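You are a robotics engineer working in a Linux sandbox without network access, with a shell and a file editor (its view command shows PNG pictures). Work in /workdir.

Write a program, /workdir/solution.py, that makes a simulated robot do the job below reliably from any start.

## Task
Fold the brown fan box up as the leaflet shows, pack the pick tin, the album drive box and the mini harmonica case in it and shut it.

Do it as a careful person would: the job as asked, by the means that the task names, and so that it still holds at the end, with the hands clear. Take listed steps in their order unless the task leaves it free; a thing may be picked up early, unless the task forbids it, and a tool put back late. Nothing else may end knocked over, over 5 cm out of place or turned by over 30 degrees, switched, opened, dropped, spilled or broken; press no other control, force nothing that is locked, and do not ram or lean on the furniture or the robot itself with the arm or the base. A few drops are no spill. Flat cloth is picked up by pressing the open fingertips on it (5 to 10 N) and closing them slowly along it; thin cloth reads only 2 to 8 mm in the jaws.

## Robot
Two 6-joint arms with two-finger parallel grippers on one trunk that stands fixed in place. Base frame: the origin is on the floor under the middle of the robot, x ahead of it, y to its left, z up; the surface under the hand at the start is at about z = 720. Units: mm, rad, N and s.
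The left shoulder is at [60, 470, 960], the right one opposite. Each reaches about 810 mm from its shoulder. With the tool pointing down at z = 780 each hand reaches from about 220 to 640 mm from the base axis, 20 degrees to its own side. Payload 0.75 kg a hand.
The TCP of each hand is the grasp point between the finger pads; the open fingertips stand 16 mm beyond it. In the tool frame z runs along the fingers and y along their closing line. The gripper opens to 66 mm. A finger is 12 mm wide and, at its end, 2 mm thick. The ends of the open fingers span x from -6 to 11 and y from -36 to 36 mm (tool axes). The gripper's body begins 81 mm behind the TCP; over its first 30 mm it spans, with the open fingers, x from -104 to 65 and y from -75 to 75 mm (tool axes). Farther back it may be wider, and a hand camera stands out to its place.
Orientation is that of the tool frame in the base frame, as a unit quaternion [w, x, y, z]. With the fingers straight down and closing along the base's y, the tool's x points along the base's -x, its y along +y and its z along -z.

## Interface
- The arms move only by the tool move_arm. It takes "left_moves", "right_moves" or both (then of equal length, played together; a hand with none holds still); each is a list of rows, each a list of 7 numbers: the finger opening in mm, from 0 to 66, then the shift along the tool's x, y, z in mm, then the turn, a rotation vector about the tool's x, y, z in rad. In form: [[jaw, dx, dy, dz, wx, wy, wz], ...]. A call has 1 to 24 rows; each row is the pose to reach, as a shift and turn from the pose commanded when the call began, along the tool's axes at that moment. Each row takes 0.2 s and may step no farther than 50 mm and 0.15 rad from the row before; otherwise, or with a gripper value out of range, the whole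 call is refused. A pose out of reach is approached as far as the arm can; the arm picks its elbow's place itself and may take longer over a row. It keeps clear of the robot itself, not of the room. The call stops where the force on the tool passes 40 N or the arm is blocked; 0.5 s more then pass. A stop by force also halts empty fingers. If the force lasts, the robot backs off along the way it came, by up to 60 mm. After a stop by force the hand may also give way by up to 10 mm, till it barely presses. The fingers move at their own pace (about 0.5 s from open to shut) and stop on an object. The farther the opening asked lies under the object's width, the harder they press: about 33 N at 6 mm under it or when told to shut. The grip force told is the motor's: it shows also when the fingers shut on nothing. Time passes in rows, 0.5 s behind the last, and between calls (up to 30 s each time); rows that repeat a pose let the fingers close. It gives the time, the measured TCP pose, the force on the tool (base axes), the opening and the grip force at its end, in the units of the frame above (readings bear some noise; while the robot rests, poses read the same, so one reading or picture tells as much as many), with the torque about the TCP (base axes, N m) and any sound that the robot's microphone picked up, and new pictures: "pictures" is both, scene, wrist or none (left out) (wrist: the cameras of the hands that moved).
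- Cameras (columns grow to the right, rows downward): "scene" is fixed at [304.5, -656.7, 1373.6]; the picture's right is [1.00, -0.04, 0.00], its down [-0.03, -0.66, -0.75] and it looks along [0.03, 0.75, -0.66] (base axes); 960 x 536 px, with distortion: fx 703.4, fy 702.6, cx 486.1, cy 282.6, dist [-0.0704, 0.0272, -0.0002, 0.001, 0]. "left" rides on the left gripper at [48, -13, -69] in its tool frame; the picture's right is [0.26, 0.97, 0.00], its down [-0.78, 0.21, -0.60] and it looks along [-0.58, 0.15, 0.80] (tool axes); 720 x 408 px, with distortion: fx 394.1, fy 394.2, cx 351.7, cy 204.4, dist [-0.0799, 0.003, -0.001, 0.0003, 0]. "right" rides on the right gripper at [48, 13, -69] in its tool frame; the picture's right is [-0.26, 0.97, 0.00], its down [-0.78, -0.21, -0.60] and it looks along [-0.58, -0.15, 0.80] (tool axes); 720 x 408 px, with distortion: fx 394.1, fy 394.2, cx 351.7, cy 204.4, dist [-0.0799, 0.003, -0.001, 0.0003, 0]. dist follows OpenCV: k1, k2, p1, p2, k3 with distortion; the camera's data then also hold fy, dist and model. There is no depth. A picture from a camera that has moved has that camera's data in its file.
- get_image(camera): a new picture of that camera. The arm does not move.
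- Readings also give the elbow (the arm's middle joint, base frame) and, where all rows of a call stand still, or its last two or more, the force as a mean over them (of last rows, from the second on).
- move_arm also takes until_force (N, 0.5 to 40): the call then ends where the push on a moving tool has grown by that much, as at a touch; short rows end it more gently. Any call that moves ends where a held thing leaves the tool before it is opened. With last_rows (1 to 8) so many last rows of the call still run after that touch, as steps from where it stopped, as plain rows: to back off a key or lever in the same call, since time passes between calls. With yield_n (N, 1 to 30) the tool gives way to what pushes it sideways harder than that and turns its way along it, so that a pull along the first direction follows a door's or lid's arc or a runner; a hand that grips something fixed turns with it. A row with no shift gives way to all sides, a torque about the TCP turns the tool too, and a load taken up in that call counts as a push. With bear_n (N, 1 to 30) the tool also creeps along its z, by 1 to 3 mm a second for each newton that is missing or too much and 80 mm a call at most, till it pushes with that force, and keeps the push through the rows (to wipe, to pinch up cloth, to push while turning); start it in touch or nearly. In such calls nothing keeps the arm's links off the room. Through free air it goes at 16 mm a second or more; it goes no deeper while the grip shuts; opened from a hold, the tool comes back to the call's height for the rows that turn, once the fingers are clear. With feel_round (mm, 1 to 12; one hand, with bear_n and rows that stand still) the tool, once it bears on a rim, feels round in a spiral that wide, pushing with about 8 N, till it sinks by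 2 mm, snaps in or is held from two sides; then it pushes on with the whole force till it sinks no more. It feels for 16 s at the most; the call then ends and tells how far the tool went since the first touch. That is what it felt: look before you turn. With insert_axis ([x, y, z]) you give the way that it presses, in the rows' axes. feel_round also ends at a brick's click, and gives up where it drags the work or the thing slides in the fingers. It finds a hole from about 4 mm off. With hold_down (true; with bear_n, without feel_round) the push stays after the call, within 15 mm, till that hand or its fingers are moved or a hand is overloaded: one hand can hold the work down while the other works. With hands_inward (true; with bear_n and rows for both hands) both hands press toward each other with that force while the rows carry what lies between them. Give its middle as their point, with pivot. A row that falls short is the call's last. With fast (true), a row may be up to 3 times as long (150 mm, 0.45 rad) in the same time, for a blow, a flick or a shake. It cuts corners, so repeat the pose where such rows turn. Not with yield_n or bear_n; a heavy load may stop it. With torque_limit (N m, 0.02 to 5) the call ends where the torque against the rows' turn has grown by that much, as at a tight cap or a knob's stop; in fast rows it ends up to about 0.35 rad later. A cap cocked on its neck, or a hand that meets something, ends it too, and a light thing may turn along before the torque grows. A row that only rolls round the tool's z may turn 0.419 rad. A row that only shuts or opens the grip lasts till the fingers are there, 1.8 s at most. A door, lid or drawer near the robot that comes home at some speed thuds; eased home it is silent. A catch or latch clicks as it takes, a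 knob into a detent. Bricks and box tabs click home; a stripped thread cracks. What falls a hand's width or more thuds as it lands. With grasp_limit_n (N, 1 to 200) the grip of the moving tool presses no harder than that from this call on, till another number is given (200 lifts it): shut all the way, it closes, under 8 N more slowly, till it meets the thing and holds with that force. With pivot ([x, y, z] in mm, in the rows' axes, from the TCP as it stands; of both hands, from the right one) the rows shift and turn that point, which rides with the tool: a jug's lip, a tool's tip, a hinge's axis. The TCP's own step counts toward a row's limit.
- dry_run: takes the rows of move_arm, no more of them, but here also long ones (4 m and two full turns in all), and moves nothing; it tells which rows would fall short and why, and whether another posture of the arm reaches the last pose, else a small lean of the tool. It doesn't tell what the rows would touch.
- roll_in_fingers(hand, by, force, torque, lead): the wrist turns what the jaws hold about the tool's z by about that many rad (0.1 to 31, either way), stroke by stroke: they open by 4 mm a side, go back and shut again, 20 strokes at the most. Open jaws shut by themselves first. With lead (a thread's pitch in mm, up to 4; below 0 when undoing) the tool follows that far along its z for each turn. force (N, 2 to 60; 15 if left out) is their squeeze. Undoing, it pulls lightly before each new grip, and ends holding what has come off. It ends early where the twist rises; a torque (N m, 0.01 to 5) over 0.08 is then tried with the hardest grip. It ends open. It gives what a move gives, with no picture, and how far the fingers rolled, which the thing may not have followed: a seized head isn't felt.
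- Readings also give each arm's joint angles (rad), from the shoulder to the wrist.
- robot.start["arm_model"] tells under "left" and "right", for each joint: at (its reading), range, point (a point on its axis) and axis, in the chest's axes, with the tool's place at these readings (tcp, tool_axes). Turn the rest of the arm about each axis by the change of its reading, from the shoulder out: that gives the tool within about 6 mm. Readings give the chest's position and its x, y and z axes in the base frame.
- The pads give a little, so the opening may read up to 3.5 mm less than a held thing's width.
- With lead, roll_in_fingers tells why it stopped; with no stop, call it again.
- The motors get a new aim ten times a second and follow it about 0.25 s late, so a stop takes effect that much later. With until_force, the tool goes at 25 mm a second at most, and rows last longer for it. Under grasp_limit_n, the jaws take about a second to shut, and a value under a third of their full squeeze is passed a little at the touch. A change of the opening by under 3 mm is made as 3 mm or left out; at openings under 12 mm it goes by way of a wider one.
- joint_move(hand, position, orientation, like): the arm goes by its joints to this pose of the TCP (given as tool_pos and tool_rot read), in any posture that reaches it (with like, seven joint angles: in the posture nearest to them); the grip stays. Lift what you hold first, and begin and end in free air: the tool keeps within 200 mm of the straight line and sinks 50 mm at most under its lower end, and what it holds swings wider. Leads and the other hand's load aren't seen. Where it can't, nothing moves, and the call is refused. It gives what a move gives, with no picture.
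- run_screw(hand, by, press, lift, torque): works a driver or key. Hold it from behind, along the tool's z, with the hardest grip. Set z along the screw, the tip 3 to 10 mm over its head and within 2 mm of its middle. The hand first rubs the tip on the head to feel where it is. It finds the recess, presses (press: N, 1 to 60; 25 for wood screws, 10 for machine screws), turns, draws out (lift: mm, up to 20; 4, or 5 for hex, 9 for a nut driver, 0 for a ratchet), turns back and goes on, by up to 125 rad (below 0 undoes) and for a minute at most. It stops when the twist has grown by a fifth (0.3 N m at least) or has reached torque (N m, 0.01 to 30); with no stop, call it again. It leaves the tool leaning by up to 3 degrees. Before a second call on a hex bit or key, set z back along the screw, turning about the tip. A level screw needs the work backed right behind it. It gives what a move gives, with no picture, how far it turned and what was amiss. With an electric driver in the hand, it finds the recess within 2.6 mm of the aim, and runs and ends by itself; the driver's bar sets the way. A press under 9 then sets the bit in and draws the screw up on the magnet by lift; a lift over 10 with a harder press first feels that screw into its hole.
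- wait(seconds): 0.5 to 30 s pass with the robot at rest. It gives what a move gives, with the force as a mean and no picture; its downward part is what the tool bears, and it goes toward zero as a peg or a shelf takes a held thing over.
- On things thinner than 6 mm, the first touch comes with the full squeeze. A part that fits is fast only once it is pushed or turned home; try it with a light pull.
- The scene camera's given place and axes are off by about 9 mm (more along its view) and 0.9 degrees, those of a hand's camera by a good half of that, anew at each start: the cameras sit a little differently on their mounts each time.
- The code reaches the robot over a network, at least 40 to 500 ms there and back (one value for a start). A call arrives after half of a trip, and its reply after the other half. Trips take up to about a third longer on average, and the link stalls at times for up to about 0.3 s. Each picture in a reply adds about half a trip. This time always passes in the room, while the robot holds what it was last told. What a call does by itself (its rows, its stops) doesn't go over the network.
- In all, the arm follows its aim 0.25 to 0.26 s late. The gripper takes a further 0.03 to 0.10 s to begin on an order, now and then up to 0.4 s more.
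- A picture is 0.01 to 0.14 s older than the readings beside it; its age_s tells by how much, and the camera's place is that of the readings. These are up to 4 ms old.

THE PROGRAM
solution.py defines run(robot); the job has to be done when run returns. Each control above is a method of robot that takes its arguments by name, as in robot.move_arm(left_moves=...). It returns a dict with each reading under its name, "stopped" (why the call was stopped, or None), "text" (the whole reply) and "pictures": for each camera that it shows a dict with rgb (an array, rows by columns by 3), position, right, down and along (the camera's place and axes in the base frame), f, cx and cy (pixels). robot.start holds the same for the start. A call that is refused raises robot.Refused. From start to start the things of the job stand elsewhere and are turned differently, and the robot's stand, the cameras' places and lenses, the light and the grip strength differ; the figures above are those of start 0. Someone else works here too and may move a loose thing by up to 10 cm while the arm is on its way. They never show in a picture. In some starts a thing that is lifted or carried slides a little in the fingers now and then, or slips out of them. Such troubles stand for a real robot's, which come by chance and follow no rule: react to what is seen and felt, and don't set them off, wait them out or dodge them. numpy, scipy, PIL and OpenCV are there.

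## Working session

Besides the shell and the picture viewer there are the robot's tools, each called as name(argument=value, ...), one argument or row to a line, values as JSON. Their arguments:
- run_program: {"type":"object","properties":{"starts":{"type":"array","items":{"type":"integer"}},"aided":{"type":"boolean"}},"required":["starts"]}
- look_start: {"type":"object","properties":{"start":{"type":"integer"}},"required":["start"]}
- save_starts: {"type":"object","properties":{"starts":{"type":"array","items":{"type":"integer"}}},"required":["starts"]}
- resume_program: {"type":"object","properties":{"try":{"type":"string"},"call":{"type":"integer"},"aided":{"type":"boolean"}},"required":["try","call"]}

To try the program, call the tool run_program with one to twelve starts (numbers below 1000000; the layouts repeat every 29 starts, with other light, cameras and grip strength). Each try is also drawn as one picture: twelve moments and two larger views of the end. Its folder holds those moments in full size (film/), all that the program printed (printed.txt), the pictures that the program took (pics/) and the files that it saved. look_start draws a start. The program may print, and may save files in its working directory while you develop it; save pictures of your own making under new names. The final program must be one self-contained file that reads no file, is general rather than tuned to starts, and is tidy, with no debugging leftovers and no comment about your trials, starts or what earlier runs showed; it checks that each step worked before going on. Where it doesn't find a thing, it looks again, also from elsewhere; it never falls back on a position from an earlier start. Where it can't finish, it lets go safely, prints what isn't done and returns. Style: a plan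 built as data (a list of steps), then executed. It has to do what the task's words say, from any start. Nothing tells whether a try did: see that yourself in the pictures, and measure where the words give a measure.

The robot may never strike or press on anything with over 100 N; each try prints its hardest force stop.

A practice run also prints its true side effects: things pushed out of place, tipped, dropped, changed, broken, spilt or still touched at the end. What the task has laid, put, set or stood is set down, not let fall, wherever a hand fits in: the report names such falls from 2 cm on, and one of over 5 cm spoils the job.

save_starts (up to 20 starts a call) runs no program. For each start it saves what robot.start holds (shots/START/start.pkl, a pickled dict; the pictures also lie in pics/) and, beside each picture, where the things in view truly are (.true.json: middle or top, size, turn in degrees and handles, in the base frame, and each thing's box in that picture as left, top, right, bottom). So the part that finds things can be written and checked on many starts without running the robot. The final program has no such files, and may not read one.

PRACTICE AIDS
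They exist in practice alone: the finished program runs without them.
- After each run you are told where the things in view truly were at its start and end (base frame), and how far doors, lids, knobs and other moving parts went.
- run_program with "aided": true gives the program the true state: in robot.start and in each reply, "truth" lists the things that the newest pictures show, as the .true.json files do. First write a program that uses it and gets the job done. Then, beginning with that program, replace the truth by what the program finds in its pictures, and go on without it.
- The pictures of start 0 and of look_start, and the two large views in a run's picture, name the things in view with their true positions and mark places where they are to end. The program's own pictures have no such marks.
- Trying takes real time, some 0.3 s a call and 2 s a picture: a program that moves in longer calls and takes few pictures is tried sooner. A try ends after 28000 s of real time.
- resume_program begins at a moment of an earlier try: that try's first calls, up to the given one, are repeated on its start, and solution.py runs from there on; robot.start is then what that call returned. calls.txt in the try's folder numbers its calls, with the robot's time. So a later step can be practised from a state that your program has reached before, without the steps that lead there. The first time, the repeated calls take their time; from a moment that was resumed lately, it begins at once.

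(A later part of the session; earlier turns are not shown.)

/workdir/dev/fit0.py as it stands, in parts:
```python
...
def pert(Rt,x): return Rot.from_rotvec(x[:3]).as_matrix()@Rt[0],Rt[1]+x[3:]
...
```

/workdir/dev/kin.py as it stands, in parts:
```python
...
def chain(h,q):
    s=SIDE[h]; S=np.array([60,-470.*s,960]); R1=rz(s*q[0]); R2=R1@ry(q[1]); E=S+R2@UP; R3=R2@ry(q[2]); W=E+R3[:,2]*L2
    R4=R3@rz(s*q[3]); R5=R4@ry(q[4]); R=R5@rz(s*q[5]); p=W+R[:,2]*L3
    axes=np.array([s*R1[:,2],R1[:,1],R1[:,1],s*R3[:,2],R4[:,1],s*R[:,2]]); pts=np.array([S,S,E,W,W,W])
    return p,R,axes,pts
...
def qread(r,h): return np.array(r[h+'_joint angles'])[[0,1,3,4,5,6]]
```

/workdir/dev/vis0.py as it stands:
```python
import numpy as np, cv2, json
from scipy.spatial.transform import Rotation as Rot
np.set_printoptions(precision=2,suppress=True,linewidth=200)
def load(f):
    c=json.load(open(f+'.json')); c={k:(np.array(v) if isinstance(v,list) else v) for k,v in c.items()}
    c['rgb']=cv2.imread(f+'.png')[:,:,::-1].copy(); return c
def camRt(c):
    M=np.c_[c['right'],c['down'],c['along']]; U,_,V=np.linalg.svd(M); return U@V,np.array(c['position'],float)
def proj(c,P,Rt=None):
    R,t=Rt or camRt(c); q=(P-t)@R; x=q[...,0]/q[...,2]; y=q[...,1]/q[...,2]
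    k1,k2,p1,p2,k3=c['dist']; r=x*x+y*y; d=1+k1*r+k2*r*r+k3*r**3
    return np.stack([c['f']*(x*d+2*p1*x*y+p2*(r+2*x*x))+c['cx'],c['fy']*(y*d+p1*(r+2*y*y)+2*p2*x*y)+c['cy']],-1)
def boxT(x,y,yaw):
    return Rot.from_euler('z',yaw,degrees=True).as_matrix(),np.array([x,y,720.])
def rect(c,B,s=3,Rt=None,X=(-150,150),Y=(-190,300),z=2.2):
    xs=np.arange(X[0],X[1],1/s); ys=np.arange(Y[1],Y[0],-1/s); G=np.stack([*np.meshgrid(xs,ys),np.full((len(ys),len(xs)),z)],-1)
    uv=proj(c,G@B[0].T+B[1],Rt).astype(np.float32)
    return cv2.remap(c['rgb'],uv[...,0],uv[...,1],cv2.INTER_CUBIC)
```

View /tmp/m.png

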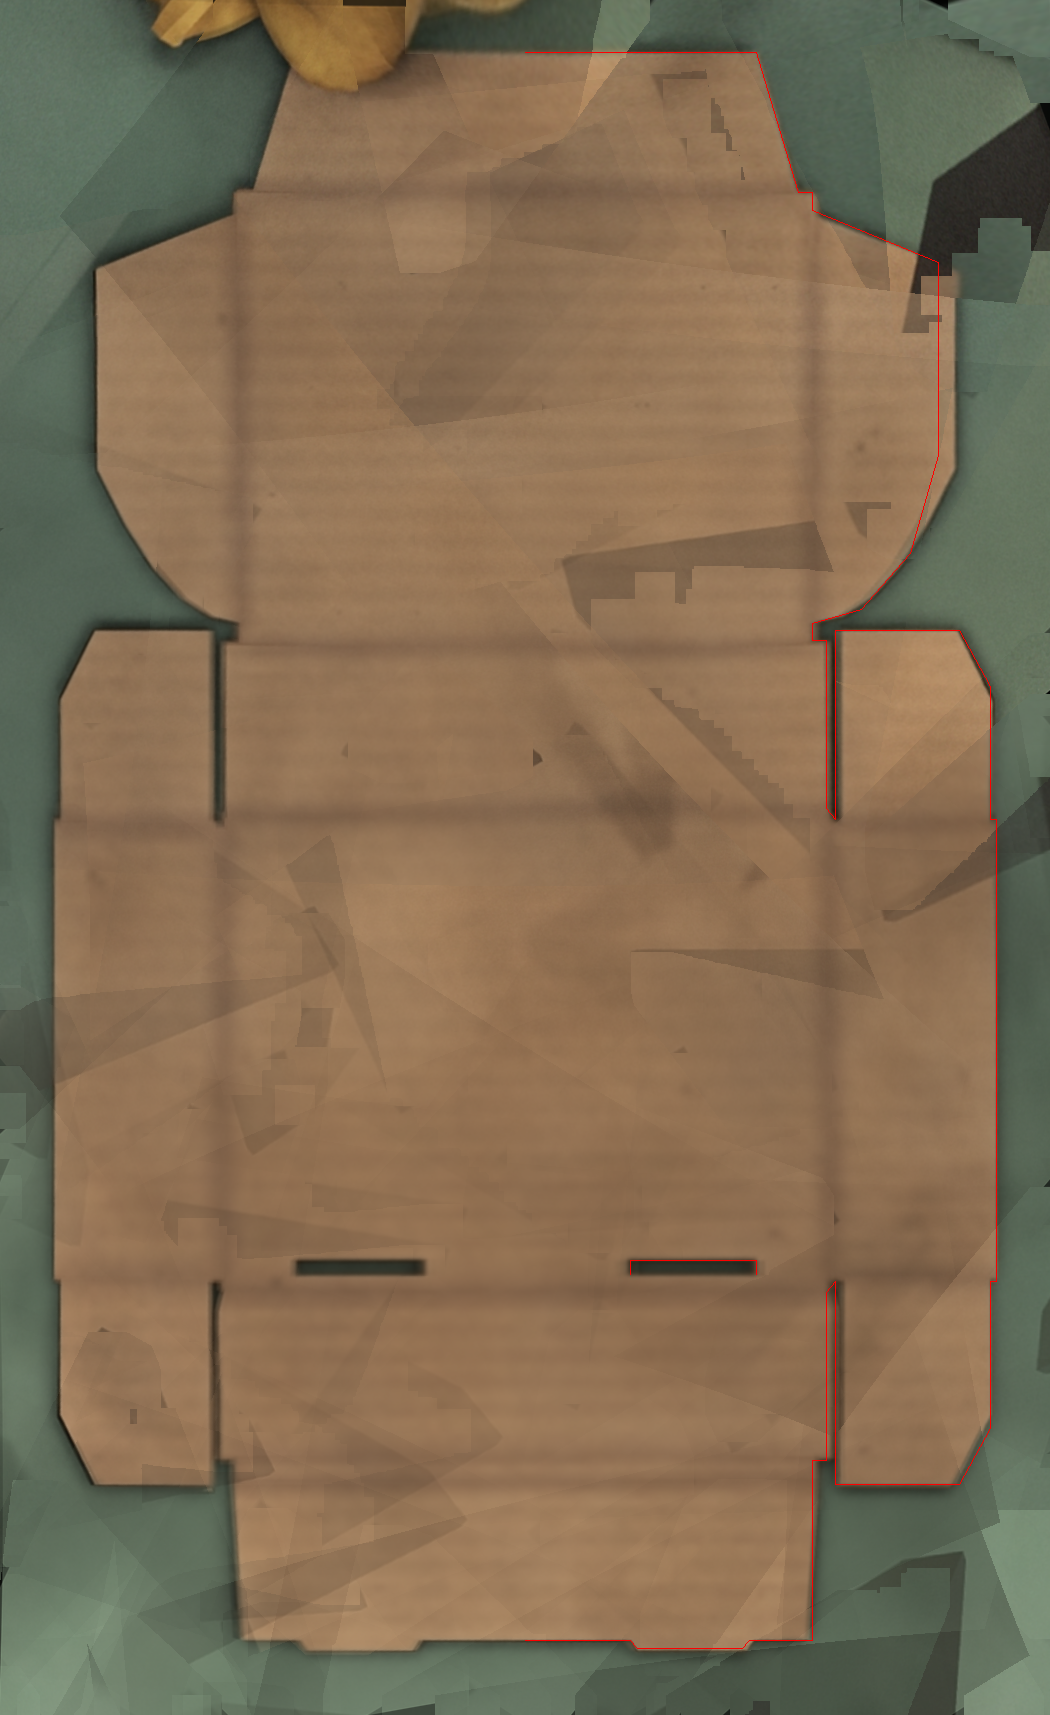

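```bash
cd /workdir/dev; python3 - <<'E'
import re
s=open('fit0.py').read()
s=re.sub(r"HALF=.*","HALF=np.array([(0,-168.5),(29.5,-168.5),(31,-171.3),(63,-171.3),(64.3,-168.5),(81.2,-168.5),(83.4,-124),(83.4,-117),(87.2,-117),(87.2,-69),(89.4,-66),(89.4,-124.3),(123.1,-124.3),(133,-104.3),(133,-66),(134.5,-66),(134.5,66),(133,66),(133,100.5),(123,120),(89.4,120),(89.4,66),(86,69),(86,117),(82,117),(82,122.3),(90,124.3),(98,129.7),(106,138.6),(114,150.6),(122.5,166.3),(122.5,223.1),(83,239.1),(83,245.5),(77.4,245.5),(66,285),(0,285)],float)",s,1)
s=re.sub(r"SLOT=.*","SLOT=np.array([(28.6,-64.2),(28.6,-60),(65.6,-60),(65.6,-64.2)],float)",s,1)
open('fit0.py','w').write(s)
E
python3 fit0.py >/dev/null
cat > cal1.py <<'E'
from fit0 import *
exec(open('kin.py').read())
out=pickle.load(open('/tmp/fits.pkl','rb'))
np.set_printoptions(precision=2,suppress=True,linewidth=220)
BB={12:boxT(422,25,-159),17:boxT(441.5,90,8)}
def q2R(q): return Rot.from_quat([q[1],q[2],q[3],q[0]]).as_matrix()
def gtorque(h,q):
    p,R,ax,pt=chain(h,q); ms=[(0.8,(pt[1]+pt[2])/2,1),(0.7,(pt[2]+pt[3])/2,2),(0.9,pt[3]+R[:,2]*90-R[:,0]*15,5)]
    return np.array([sum(ax[j]@np.cross(c-pt[j],[0,0,-9.81*m]) for m,c,k in ms if k>=j) for j in range(6)])/1e3
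for s in(12,17):
  for h in('left','right'):
    D=[]
    for s_,x,F in out:
        if s_!=s or x['h']!=h or F['rms']>1 or np.abs(F['x'][3:]).max()>16: continue
        r=x['r']; q=qread(r,h); p,R,ax,pt=chain(h,q); c=r['pictures'][h]; Rc,tc=camRt(c); B=BB[s]
        Rt,tt=B[0]@F['Rt'][0],B[0]@F['Rt'][1]+B[1]
        e=np.r_[Rot.from_matrix(Rt@Rc.T).as_rotvec(),tt-tc]
        A=np.kron(np.eye(2),B[0]); C=A@F['cov']@A.T*1.0+np.diag([.002]*3+[.4]*3)**2
        J=np.c_[ax,np.cross(ax,tc-pt)].T
        M=np.block([[R,np.zeros((3,3))],[np.zeros((3,3)),R]])
        Bs=np.c_[np.r_[np.eye(3),np.cross(np.eye(3),tc-B[1]).T],np.r_[np.zeros((3,3)),np.eye(3)]]
        D.append(dict(e=e,W=np.linalg.cholesky(np.linalg.inv(C)).T,J=J,M=M,Bs=Bs,g=gtorque(h,q),d=qread(r,h)-x['q1'],q=q,pe=np.array(r[h+'_tool_pos'])-p,R=R))
    print(s,h,len(D),'fk err',np.mean([d['pe'] for d in D],0),np.std([d['pe'] for d in D],0))
    def model(names):
        blocks={'mount':(lambda d:d['M'],[.05]*3+[8]*3),'base':(lambda d:d['Bs'],[.02]*3+[5]*3),'off':(lambda d:d['J'],[.04]*6),'flex':(lambda d:d['J']*d['g'],[.02]*6),'back':(lambda d:d['J']*np.tanh(d['g']/.03),[.02]*6),
          'dir':(lambda d:d['J']*np.tanh((d['d']-[0,.02,.008,0,0,0])/.003),[.01]*6),'gain':(lambda d:d['J']*(d['q']-[.9,.65,1.4,0,1,0]),[.02]*6),'sin':(lambda d:np.c_[d['J']*np.sin(d['q']),d['J']*np.cos(d['q'])],[.02]*12)}
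        sig=np.concatenate([blocks[n][1] for n in names]); As=[np.hstack([blocks[n][0](d) for n in names]) for d in D]; w=np.ones(len(D))
        for it in range(6):
            A=np.vstack([wi*d['W']@a for wi,d,a in zip(w,D,As)]+[np.diag(1/sig)]); y=np.concatenate([wi*d['W']@d['e'] for wi,d in zip(w,D)]+[sig*0])
            x=np.linalg.lstsq(A,y,rcond=None)[0]; chi=np.array([np.mean((d['W']@(d['e']-a@x))**2) for d,a in zip(D,As)]); w=1/np.sqrt(1+chi/4)
        res=np.array([d['e']-a@x for d,a in zip(D,As)]); tip=np.array([r[3:]+np.cross(r[:3],d['R']@[-48,0,85]) for r,d in zip(res,D)])
        print('  ',names,'chi',np.median(chi).round(1),'tip med',np.median(np.abs(tip),0)*1.48,'rot',np.degrees(np.median(np.abs(res[:,:3]),0)*1.48))
        return x,sig
    for nm in (['mount','base'],['mount','base','off'],['mount','base','off','flex'],['mount','base','off','back'],['mount','base','off','dir'],['mount','base','off','gain'],['mount','base','off','sin'],['mount','base','off','flex','back','dir','gain']):
        x,sig=model(nm)
    print(np.where(sig<1,np.degrees(x),x).reshape(-1,6))
E
python3 cal1.py
```

```text
12 left 28 fk err [ 0.   -0.03 -0.05] [0.4  0.29 0.38]
   ['mount', 'base'] chi 14.8 tip med [2.79 2.41 2.78] rot [0.45 0.6  0.74]
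   ['mount', 'base', 'off'] chi 3.2 tip med [0.95 0.83 1.82] rot [0.28 0.52 0.27]
   ['mount', 'base', 'off', 'flex'] chi 2.8 tip med [1.05 1.17 1.55] rot [0.18 0.45 0.27]
   ['mount', 'base', 'off', 'back'] chi 3.2 tip med [0.93 0.96 1.82] rot [0.29 0.51 0.25]
   ['mount', 'base', 'off', 'dir'] chi 3.7 tip med [1.04 0.78 1.62] rot [0.21 0.44 0.23]
   ['mount', 'base', 'off', 'gain'] chi 2.4 tip med [1.19 0.76 1.41] rot [0.18 0.44 0.25]
   ['mount', 'base', 'off', 'sin'] chi 2.3 tip med [1.15 0.78 1.27] rot [0.17 0.44 0.26]
   ['mount', 'base', 'off', 'flex', 'back', 'dir', 'gain'] chi 2.3 tip med [1.06 0.81 1.24] rot [0.21 0.43 0.21]
[[-0.44 -0.22  2.25 -6.35  1.16 -6.8 ]
 [-0.46  0.07  0.04  0.08 -0.74  5.68]
 [ 0.67  0.65 -0.77 -2.11  0.35 -1.2 ]
 [ 0.    0.12 -0.08 -0.2   0.83 -0.24]
 [-0.    0.16 -0.19 -0.04 -0.06 -0.02]
 [-0.02  0.03 -0.02  0.05  0.    0.02]
 [-0.36 -1.52 -0.45 -0.03  0.   -0.05]]
12 right 28 fk err [ 0.   -0.01 -0.08] [0.32 0.28 0.3 ]
   ['mount', 'base'] chi 3.1 tip med [1.42 1.04 1.86] rot [0.43 0.32 0.34]
   ['mount', 'base', 'off'] chi 3.1 tip med [1.44 0.68 1.81] rot [0.42 0.35 0.34]
   ['mount', 'base', 'off', 'flex'] chi 2.3 tip med [1.47 0.91 1.58] rot [0.35 0.33 0.35]
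   ['mount', 'base', 'off', 'back'] chi 2.6 tip med [1.36 0.79 1.69] rot [0.34 0.34 0.32]
   ['mount', 'base', 'off', 'dir'] chi 2.6 tip med [1.4  0.72 1.77] rot [0.36 0.34 0.35]
   ['mount', 'base', 'off', 'gain'] chi 2.9 tip med [1.59 0.87 1.62] rot [0.37 0.36 0.42]
   ['mount', 'base', 'off', 'sin'] chi 2.2 tip med [1.6  0.95 1.63] rot [0.34 0.33 0.31]
   ['mount', 'base', 'off', 'flex', 'back', 'dir', 'gain'] chi 2.3 tip med [1.47 0.92 1.78] rot [0.29 0.34 0.38]
[[-0.03 -0.26 -0.36 -4.04 -6.19 -5.62]
 [-0.   -0.12 -0.26 -0.11  0.9  -0.27]
 [ 0.35 -1.65 -0.23 -0.6  -0.04 -1.08]
 [-0.    0.29  0.01 -0.22 -0.24 -0.07]
 [ 0.   -0.41 -0.06  0.12 -0.04  0.06]
 [ 0.02  0.03  0.03 -0.02  0.04  0.06]
 [-0.15 -1.09  0.04 -0.01  0.03 -0.01]]
17 left 30 fk err [ 0.07 -0.06  0.01] [0.33 0.28 0.26]
   ['mount', 'base'] chi 31.1 tip med [3.74 3.33 5.07] rot [0.52 0.91 0.66]
   ['mount', 'base', 'off'] chi 4.2 tip med [1.02 1.03 1.09] rot [0.37 0.43 0.31]
   ['mount', 'base', 'off', 'flex'] chi 3.7 tip med [1.   1.06 1.14] rot [0.31 0.41 0.33]
   ['mount', 'base', 'off', 'back'] chi 4.1 tip med [1.02 0.93 1.01] rot [0.34 0.44 0.32]
   ['mount', 'base', 'off', 'dir'] chi 3.9 tip med [0.98 1.08 0.87] rot [0.36 0.44 0.27]
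   ['mount', 'base', 'off', 'gain'] chi 3.8 tip med [1.03 0.92 1.22] rot [0.35 0.4  0.31]
   ['mount', 'base', 'off', 'sin'] chi 3.2 tip med [0.99 1.03 1.29] rot [0.33 0.42 0.26]
   ['mount', 'base', 'off', 'flex', 'back', 'dir', 'gain'] chi 3.1 tip med [0.97 1.05 0.9 ] rot [0.33 0.4  0.27]
[[ 0.35 -0.62  0.33  2.22  4.34  0.98]
 [-0.18 -0.02 -0.08 -2.62  3.84  1.61]
 [-1.39  1.2  -1.23  4.23 -0.81 -0.97]
 [ 0.   -0.12  0.3   0.44 -0.51 -0.03]
 [ 0.    0.3  -0.31 -0.06 -0.04  0.01]
 [ 0.   -0.01  0.02 -0.01  0.06 -0.06]
 [-0.33  0.1   0.14 -0.09 -0.12  0.02]]
17 right 29 fk err [ 0.07 -0.14 -0.14] [0.27 0.27 0.33]
   ['mount', 'base'] chi 9.8 tip med [1.88 1.89 2.24] rot [0.39 0.89 0.51]
   ['mount', 'base', 'off'] chi 2.8 tip med [0.65 1.03 1.38] rot [0.28 0.63 0.17]
   ['mount', 'base', 'off', 'flex'] chi 2.8 tip med [0.69 1.02 1.42] rot [0.26 0.62 0.16]
   ['mount', 'base', 'off', 'back'] chi 2.8 tip med [0.78 1.03 1.42] rot [0.28 0.6  0.16]
   ['mount', 'base', 'off', 'dir'] chi 2.9 tip med [0.73 1.01 1.43] rot [0.29 0.62 0.18]
   ['mount', 'base', 'off', 'gain'] chi 2.3 tip med [0.66 0.77 1.48] rot [0.27 0.63 0.18]
   ['mount', 'base', 'off', 'sin'] chi 2.5 tip med [0.55 0.73 1.4 ] rot [0.21 0.66 0.14]
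   ['mount', 'base', 'off', 'flex', 'back', 'dir', 'gain'] chi 2.4 tip med [0.71 0.66 1.08] rot [0.21 0.61 0.19]
[[-0.44 -0.47 -1.2  -1.79  0.46 -0.05]
 [-0.38 -0.19 -0.1   2.56  4.08 -2.47]
 [ 0.03  2.03 -0.65 -1.48  1.65 -0.98]
 [ 0.   -0.31  0.32 -0.61 -0.41  0.35]
 [-0.    0.51 -0.16 -0.02 -0.01 -0.  ]
 [-0.02 -0.02 -0.02 -0.01  0.01  0.04]
 [-0.35  0.55 -0.47 -0.15 -0.28 -0.02]]<stdin>:3: DeprecationWarning: 'count' is passed as positional argument
<stdin>:4: DeprecationWarning: 'count' is passed as positional argument
```

```bash
cd /workdir/dev; cat > fing.py <<'E'
from fit0 import *
exec(open('kin.py').read())
def q2R(q): return Rot.from_quat([q[1],q[2],q[3],q[0]]).as_matrix()
rows=[]
for s in(12,17):
  L=pickle.load(open(f'../runs/005_start{s}/log.pkl','rb'))['log']; ims=[]
  for h in('left','right'):
    rs=[x['r'] for x in L if x['h']==h and h in x['r'].get('pictures',{})]
    im=np.percentile([r['pictures'][h]['rgb'] for r in rs],80,axis=0); im=(255*(im/255)**.6).astype(np.uint8)
    Ms=[]
    for r in rs:
        c=r['pictures'][h]; R=q2R(r[h+'_tool_rot']); p=np.array(r[h+'_tool_pos']); Rc,tc=camRt(c); Ms.append(np.r_[Rot.from_matrix(R.T@Rc).as_rotvec(),R.T@(tc-p)])
    M=np.mean(Ms,0); print(s,h,np.round(M,4).tolist(),np.std(Ms,0),c['f'],c['cx'],c['cy'],c['dist'],r[h+'_width'])
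    Rt=(Rot.from_rotvec(M[:3]).as_matrix(),M[3:])
    im=cv2.resize(im,None,fx=1.3,fy=1.3)
    for y in(-33,33):
        for x in(-6,11):
            uv=proj(c,np.array([x,y,16.]),Rt)*1.3; cv2.circle(im,tuple(uv.round().astype(int)),3,(255,0,0),-1)
    ims.append(im)
  rows.append(np.hstack(ims))
cv2.imwrite('/tmp/m.png',np.vstack(rows)[:,:,::-1])
E
python3 fing.py
```

```text
12 left [-0.5428, -0.418, 1.2647, 49.5312, -13.1121, -68.7534] [0.   0.   0.   0.26 0.44 0.21] 394.1 351.7 204.4 [-0.08  0.   -0.    0.    0.  ] 65.9
12 right [-0.4487, -0.5829, 1.7587, 48.8644, 13.031, -68.3927] [0.   0.   0.   0.35 0.33 0.13] 394.1 351.7 204.4 [-0.08  0.   -0.    0.    0.  ] 65.9
17 left [-0.5434, -0.4183, 1.2639, 47.855, -12.6164, -70.2358] [0.   0.   0.   0.26 0.18 0.14] 394.1 351.7 204.4 [-0.08  0.   -0.    0.    0.  ] 65.9
17 right [-0.4479, -0.5822, 1.7591, 47.8379, 12.659, -69.4323] [0.   0.   0.   0.43 0.38 0.15] 394.1 351.7 204.4 [-0.08  0.   -0.    0.    0.  ] 65.9
```

View /tmp/m.png

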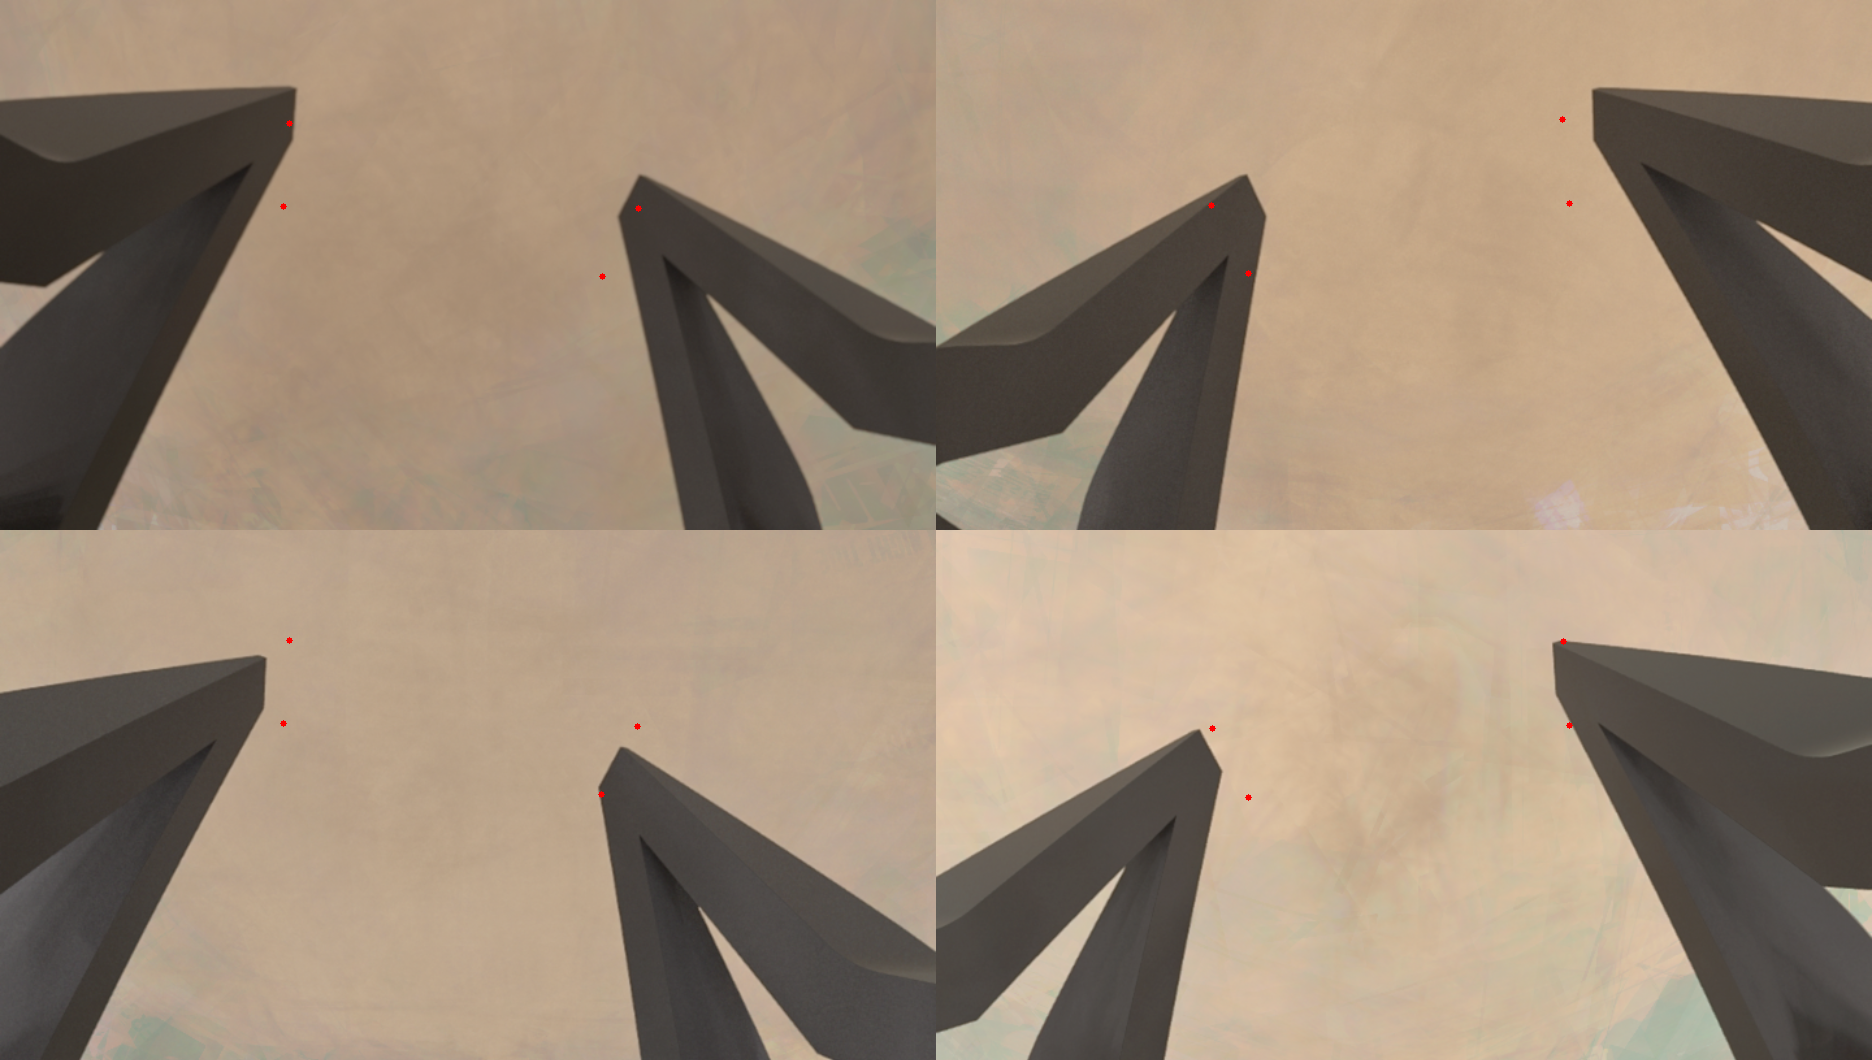

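```bash
cd /workdir/dev; cat > fing2.py <<'E'
from fit0 import *
NOM={'left':(Rot.from_rotvec([-0.5431,-0.4181,1.2643]).as_matrix(),np.array([48.3,-12.9,-69.2])),'right':(Rot.from_rotvec([-0.4483,-0.5825,1.7589]).as_matrix(),np.array([48.3,12.9,-69.2]))}
c=load('../shots/0/pics/000_left')
def ray(c,uv):
    K=np.array([[c['f'],0,c['cx']],[0,c['fy'],c['cy']],[0,0,1]]); x=cv2.undistortPoints(np.array(uv,float).reshape(-1,1,2),K,np.array(c['dist'],float)).reshape(-1,2); return np.c_[x,np.ones(len(x))]
def hit(h,uv,y):
    R,t=NOM[h]; d=ray(c,np.array(uv)/1.3)@R.T; return t+d*((y-t[1])/d[:,1])[:,None]
print(hit('left',[(296,89),(293,139),(97,528),(70,162)],-33)); print(hit('left',[(640,176),(618,216),(685,528),(870,335)],33))
print(hit('left',[(266,127),(264,178),(80,528),(20,240)],-33)); print(hit('left',[(621,217),(599,258),(640,528),(850,430)],33))
print(hit('right',[(657,90),(658,140),(873,528),(915,165)],33)); print(hit('right',[(311,176),(330,216),(281,528),(100,335)],-33))
print(hit('right',[(617,113),(620,163),(806,528),(865,225)],33)); print(hit('right',[(264,200),(286,241),(231,528),(70,385)],-33))
E
python3 fing2.py
```

```text
[[ 14.44 -33.    19.55]
 [  4.39 -33.    20.69]
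 [ -3.49 -33.   -48.67]
 [ 29.65 -33.   -41.02]]
[[ 14.13  33.    20.43]
 [  4.39  33.    20.98]
 [ -8.08  33.   -37.84]
 [ 26.95  33.   -36.58]]
[[ 14.21 -33.     2.47]
 [  5.4  -33.     2.84]
 [ -0.09 -33.   -50.29]
 [ 27.44 -33.   -46.57]]
[[  5.    33.    19.6 ]
 [ -5.79  33.    19.83]
 [-18.    33.   -33.05]
 [ 19.59  33.   -42.03]]
[[ 21.39  33.    -2.38]
 [ 13.9   33.    -1.81]
 [  6.06  33.   -53.24]
 [ 32.19  33.   -46.53]]
[[  5.72 -33.    36.3 ]
 [ -5.37 -33.    36.37]
 [-19.69 -33.   -32.35]
 [ 22.4  -33.   -32.07]]
[[  8.74  33.    22.62]
 [ -2.32  33.    23.9 ]
 [ -6.18  33.   -47.41]
 [ 26.74  33.   -43.95]]
[[ 13.23 -33.    12.3 ]
 [  3.96 -33.    12.18]
 [ -8.39 -33.   -37.8 ]
 [ 21.81 -33.   -38.45]]
```

```bash
cd /workdir/dev; cat >> fing2.py <<'E'
print('----')
obs=[('left',{-1:[(296,89),(293,139),(97,528),(70,162),(0,101)],1:[(640,176),(618,216),(685,528),(870,335),(935,327)]}),
('left',{-1:[(266,127),(264,178),(80,528),(20,240),(0,163)],1:[(621,217),(599,258),(640,528),(850,430),(935,421)]}),
('right',{1:[(657,90),(658,140),(873,528),(915,165),(935,102)],-1:[(311,176),(330,216),(281,528),(100,335),(0,345)]}),
('right',{1:[(617,113),(620,163),(806,528),(865,225),(935,148)],-1:[(264,200),(286,241),(231,528),(70,385),(0,374)]})]
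def res(x,show=False):
    xa,xb,za,sb,sn,cy0,cy1,cx1=x[:8]; r=[]
    for i,(h,o) in enumerate(obs):
        m=x[8+6*i:14+6*i]; Rt=pert(NOM[h],m); r+=list(m/([.009]*3+[4]*3))
        for sg,p in o.items():
            p=np.array(p)/1.3
            r+=list((proj(c,np.array([[xa,33*sg,za],[xb,33*sg,za]]),Rt)-p[:2]).ravel()/.7)
            for k,(P0,d) in ((2,([xb,33*sg,za],[sb,0,-1])),(3,([xa,33*sg,za],[sn,0,-1])),(4,([xa,(33+cy0)*sg,za],[cx1,cy1*sg,-1]))):
                n=np.cross((np.array(P0)-Rt[1])@Rt[0],np.array(d)@Rt[0]); n/=np.hypot(n[0],n[1]); r.append(394*n@ray(c,p[k])[0]/(1 if k==2 else 3))
    r+=[(za-16)/1,(cy0-1.5)/.5]
    return np.array(r)
s=least_squares(res,np.r_[9.5,-.5,16,-.15,.25,1.5,.4,.25,np.zeros(24)]); print(s.x[:8],s.cost); print(s.x[8:].reshape(4,6)*([57]*3+[1]*3)); print(s.fun)
E
python3 fing2.py | sed -n '/----/,$p'
```

```text
----
[11.3   1.57 16.4  -0.18  0.24  1.45  0.29  0.23] 66.90342852771306
[[ 1.34 -0.11  0.54 -2.5   2.87 -4.48]
 [ 1.48  0.38 -0.13  2.64  5.52  1.8 ]
 [-0.66  0.05 -0.3  -0.84 -8.24 -4.55]
 [-2.62 -0.67 -0.87  0.7  -3.38  0.78]]
[ 2.62 -0.22  1.05 -0.63  0.72 -1.12  0.15 -0.34 -0.82 -0.42  0.72 -0.19 -0.22 -0.71 -0.54  0.39  1.25  0.06  0.65 -0.64  2.88  0.74 -0.25  0.66  1.38  0.45  0.44  0.7  -0.47 -1.26 -0.65  1.52 -0.14
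 -1.15  0.12 -0.19 -0.29  2.25 -1.09 -0.54 -1.29  0.1  -0.59 -0.21 -2.06 -1.14 -0.61 -0.03  0.47 -0.32  0.07  0.24 -0.17  0.3  -0.92  0.63  0.78 -1.45  1.3   1.08 -5.11 -1.3  -1.69  0.18 -0.84  0.19
  0.51 -0.93  0.96 -1.3  -1.39 -0.96 -0.62  0.14  1.32  0.33  1.79  2.05 -4.51 -3.24  0.4  -0.1 ]
```

```bash
cd /workdir/dev; cat > an2.py <<'E'
exec(open('lib0.py').read()); exec(open('kin.py').read())
np.set_printoptions(precision=2,suppress=True,linewidth=220)
def gtorque(h,q):
    p,R,ax,pt=chain(h,q); ms=[(0.8,(pt[1]+pt[2])/2,1),(0.7,(pt[2]+pt[3])/2,2),(0.9,pt[3]+R[:,2]*90-R[:,0]*15,5)]
    return np.array([sum(ax[j]@np.cross(c-pt[j],[0,0,-9.81*m]) for m,c,k in ms if k>=j) for j in range(6)])/1e3
for s in (12,17):
  L=pickle.load(open(f'../runs/005_start{s}/log.pkl','rb'))['log']
  for h in('left','right'):
    l=[x for x in L if x['h']==h]; T=[];E=[];G=[];DQ=[]
    for x in l:
        r=x['r']; q=qread(r,h); p,R,ax,pt=chain(h,q); J=np.c_[np.cross(ax,p-pt)/1e3,ax]
        T.append(J@np.r_[r[h+'_ft_force'],r[h+'_moment']]); E.append(q-x['q1']); G.append(gtorque(h,q)); DQ.append(x['q1']-x['q0'])
    T,E,G,DQ=map(np.array,(T,E,G,DQ)); print(s,h)
    for j in range(6):
        A=np.c_[E[:,j],G[:,j],np.ones(len(E))]; c=np.linalg.lstsq(A,T[:,j],rcond=None)[0]
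        big=np.abs(DQ[:,j])>.06; A2=np.c_[np.sign(DQ[big,j]),G[big,j],np.ones(big.sum())]; c2=np.linalg.lstsq(A2,T[big,j],rcond=None)[0]
        c3=np.linalg.lstsq(A2,E[big,j]*1e3,rcond=None)[0]
        print(j,'K,g,1',c,'res',np.std(T[:,j]-A@c).round(3),'| tau fr',c2,np.std(T[big,j]-A2@c2).round(3),'| e',c3,np.std(E[big,j]*1e3-A2@c3).round(1),'G',G[:,j].mean().round(2),G[:,j].std().round(2))
E
python3 an2.py
```

```text
12 left
0 K,g,1 [82.57  0.    0.01] res 0.502 | tau fr [-0.08  0.   -0.17] 0.597 | e [-2.01  0.   -1.68] 1.7 G 0.0 0.0
1 K,g,1 [25.12 -0.24  1.69] res 0.559 | tau fr [-0.18 -0.26  2.47] 0.406 | e [-14.97   1.65   5.84] 1.9 G 7.7 0.89
2 K,g,1 [188.8   -0.37  -0.6 ] res 0.952 | tau fr [-2.01 -0.77  2.52] 0.411 | e [ -5.85   9.2  -19.92] 3.2 G 3.14 0.27
3 K,g,1 [4.61 0.24 0.03] res 0.134 | tau fr [0.01 0.39 0.02] 0.127 | e [-4.59  0.44  0.21] 4.8 G -0.11 0.17
4 K,g,1 [-14.49   0.29  -0.29] res 1.249 | tau fr [ 0.36  0.28 -0.39] 1.291 | e [-4.91  4.54 -0.22] 3.0 G -0.02 0.17
5 K,g,1 [ 0.92 -0.19  0.  ] res 0.039 | tau fr [-0.01 -0.21 -0.01] 0.045 | e [-4.4  54.96 -4.86] 4.4 G 0.01 0.04
12 right
0 K,g,1 [56.42  0.   -0.09] res 0.508 | tau fr [-0.32  0.   -0.13] 0.581 | e [-2.31  0.   -0.56] 1.7 G 0.0 0.0
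1 K,g,1 [18.34 -0.07  0.62] res 0.944 | tau fr [-0.18  0.1  -0.48] 0.673 | e [-15.74   1.93   5.61] 2.0 G 8.05 0.87
2 K,g,1 [202.91  -0.38  -0.62] res 1.128 | tau fr [-2.04  0.71 -2.57] 0.675 | e [ -7.9    5.86 -11.14] 4.0 G 3.24 0.26
3 K,g,1 [ 2.34  0.21 -0.  ] res 0.142 | tau fr [-0.03  0.14  0.02] 0.147 | e [-3.94  9.25 -0.73] 5.8 G -0.01 0.15
4 K,g,1 [-64.72   0.3   -0.32] res 1.378 | tau fr [ 0.65  1.05 -0.07] 1.356 | e [-3.1   7.7  -1.82] 4.3 G 0.09 0.12
5 K,g,1 [ 1.33 -0.46  0.01] res 0.044 | tau fr [-0.01 -0.52  0.  ] 0.04 | e [-5.97 76.2  -0.28] 5.4 G 0.01 0.04
17 left
0 K,g,1 [-16.22   0.    -0.  ] res 0.505 | tau fr [ 0.01  0.   -0.1 ] 0.512 | e [-1.88  0.    0.33] 2.3 G 0.0 0.0
1 K,g,1 [14.66  0.16 -0.74] res 0.617 | tau fr [ 0.08  0.2  -0.89] 0.358 | e [-13.66   2.4    1.97] 3.7 G 7.11 1.23
2 K,g,1 [160.2    1.36  -4.55] res 1.195 | tau fr [-2.35  0.43 -1.06] 0.343 | e [-9.35  2.87 -3.32] 5.0 G 3.06 0.33
3 K,g,1 [-0.37  0.09  0.01] res 0.144 | tau fr [-0.02  0.06  0.01] 0.17 | e [-4.73 23.64 -0.73] 4.6 G -0.01 0.14
4 K,g,1 [-24.87  -1.19   0.31] res 1.377 | tau fr [0.96 0.84 0.38] 1.11 | e [-3.33  6.1   1.51] 3.5 G 0.07 0.09
5 K,g,1 [0.1  0.26 0.  ] res 0.04 | tau fr [ 0.    0.17 -0.01] 0.041 | e [ -4.88 -30.95   0.81] 4.4 G 0.02 0.02
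17 right
0 K,g,1 [-3.37  0.   -0.02] res 0.528 | tau fr [-0.25  0.   -0.05] 0.494 | e [-1.98  0.   -0.25] 2.8 G 0.0 0.0
1 K,g,1 [15.55  0.12 -0.96] res 1.166 | tau fr [ 0.1  -0.03  0.85] 0.874 | e [-17.09   2.65   0.29] 3.7 G 8.66 0.64
2 K,g,1 [157.36   0.38  -2.43] res 1.599 | tau fr [-2.12 -1.26  4.18] 1.542 | e [-8.24  1.64  1.45] 7.3 G 3.51 0.24
3 K,g,1 [2.76 0.18 0.03] res 0.126 | tau fr [-0.05  0.19  0.03] 0.133 | e [-3.91 19.57  1.82] 3.9 G -0.05 0.13
4 K,g,1 [ 7.82  0.97 -0.01] res 1.739 | tau fr [-0.07  1.12  0.04] 1.879 | e [-2.2   9.35 -1.22] 5.0 G 0.17 0.14
5 K,g,1 [ 1.13 -0.09 -0.01] res 0.04 | tau fr [-0.01 -0.19 -0.01] 0.035 | e [-4.55 32.81 -2.  ] 4.0 G 0.01 0.04
```

```bash
cd /workdir/dev; cat > an3.py <<'E'
exec(open('lib0.py').read()); exec(open('kin.py').read())
np.set_printoptions(precision=2,suppress=True,linewidth=220)
def feats(h,q):
    p,R,ax,pt=chain(h,q); g=np.array([0,0,-1.]); F=np.zeros((6,5))
    for j in range(6):
        t=lambda v:ax[j]@np.cross(v,g)
        if j<=1: F[j,0]=t(pt[2]-pt[1])/300
        if j<=2: F[j,1]=t(pt[3]-pt[2])/300
        F[j,2]=t(R[:,2]);F[j,3]=t(R[:,0]);F[j,4]=t(R[:,1])
    return F
A=[[] for j in range(6)];Y=[[] for j in range(6)];I=[[] for j in range(6)]
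k=0
for s in (12,17):
  L=pickle.load(open(f'../runs/005_start{s}/log.pkl','rb'))['log']
  for h in('left','right'):
    for x in [x for x in L if x['h']==h]:
        q=qread(x['r'],h); F=feats(h,q); dq=x['q1']-x['q0']
        for j in range(6):
            if abs(dq[j])>(.04 if j in(1,2) else .02): A[j].append(np.r_[np.sign(dq[j]),dq[j]/np.abs(dq).max(),F[j],np.eye(4)[k]*.2]); Y[j].append((q-x['q1'])[j]*1e3); I[j].append(k)
    k+=1
for j in range(6):
    a,y=np.array(A[j]),np.array(Y[j]); c=np.linalg.solve(a.T@a+np.eye(a.shape[1])*.2,a.T@y); r=y-a@c
    print(j,c[:7],c[7:]*.2,r.std().round(2),len(y),[np.polyfit(a[np.array(I[j])==k,0],r[np.array(I[j])==k],1)[0].round(1) for k in range(4)])
E
python3 an3.py
```

```text
0 [-2.93  4.63  0.    0.    0.    0.    0.  ] [-1.07 -0.38 -0.04  0.07] 2.02 103 [np.float64(-0.2), np.float64(-0.2), np.float64(-0.3), np.float64(0.6)]
1 [-15.36  -0.03  15.06  10.21   0.39  -0.57   1.14] [-0.73  0.03  0.79  0.44] 3.14 85 [np.float64(0.0), np.float64(-0.5), np.float64(1.5), np.float64(-1.5)]
2 [-6.02 -5.41  0.    8.48  0.4   1.27 -1.08] [ 1.61  0.87 -1.01 -0.33] 4.86 98 [np.float64(1.1), np.float64(-0.5), np.float64(-0.9), np.float64(0.2)]
3 [-1.72 -5.27  0.    0.    5.75 -0.83 -0.26] [-0.11 -0.81 -1.04  0.06] 4.61 131 [np.float64(0.2), np.float64(0.3), np.float64(-0.6), np.float64(0.0)]
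4 [-1.6  -4.75  0.    0.    3.5  -1.51  0.58] [ 0.19 -0.66  1.75  0.09] 4.1 135 [np.float64(-1.0), np.float64(-0.6), np.float64(-0.3), np.float64(1.6)]
5 [-2.06 -2.86  0.    0.    0.   -3.58 -0.64] [-3.3  -0.76  0.22 -0.33] 5.15 141 [np.float64(0.5), np.float64(-0.9), np.float64(-0.7), np.float64(0.8)]
```

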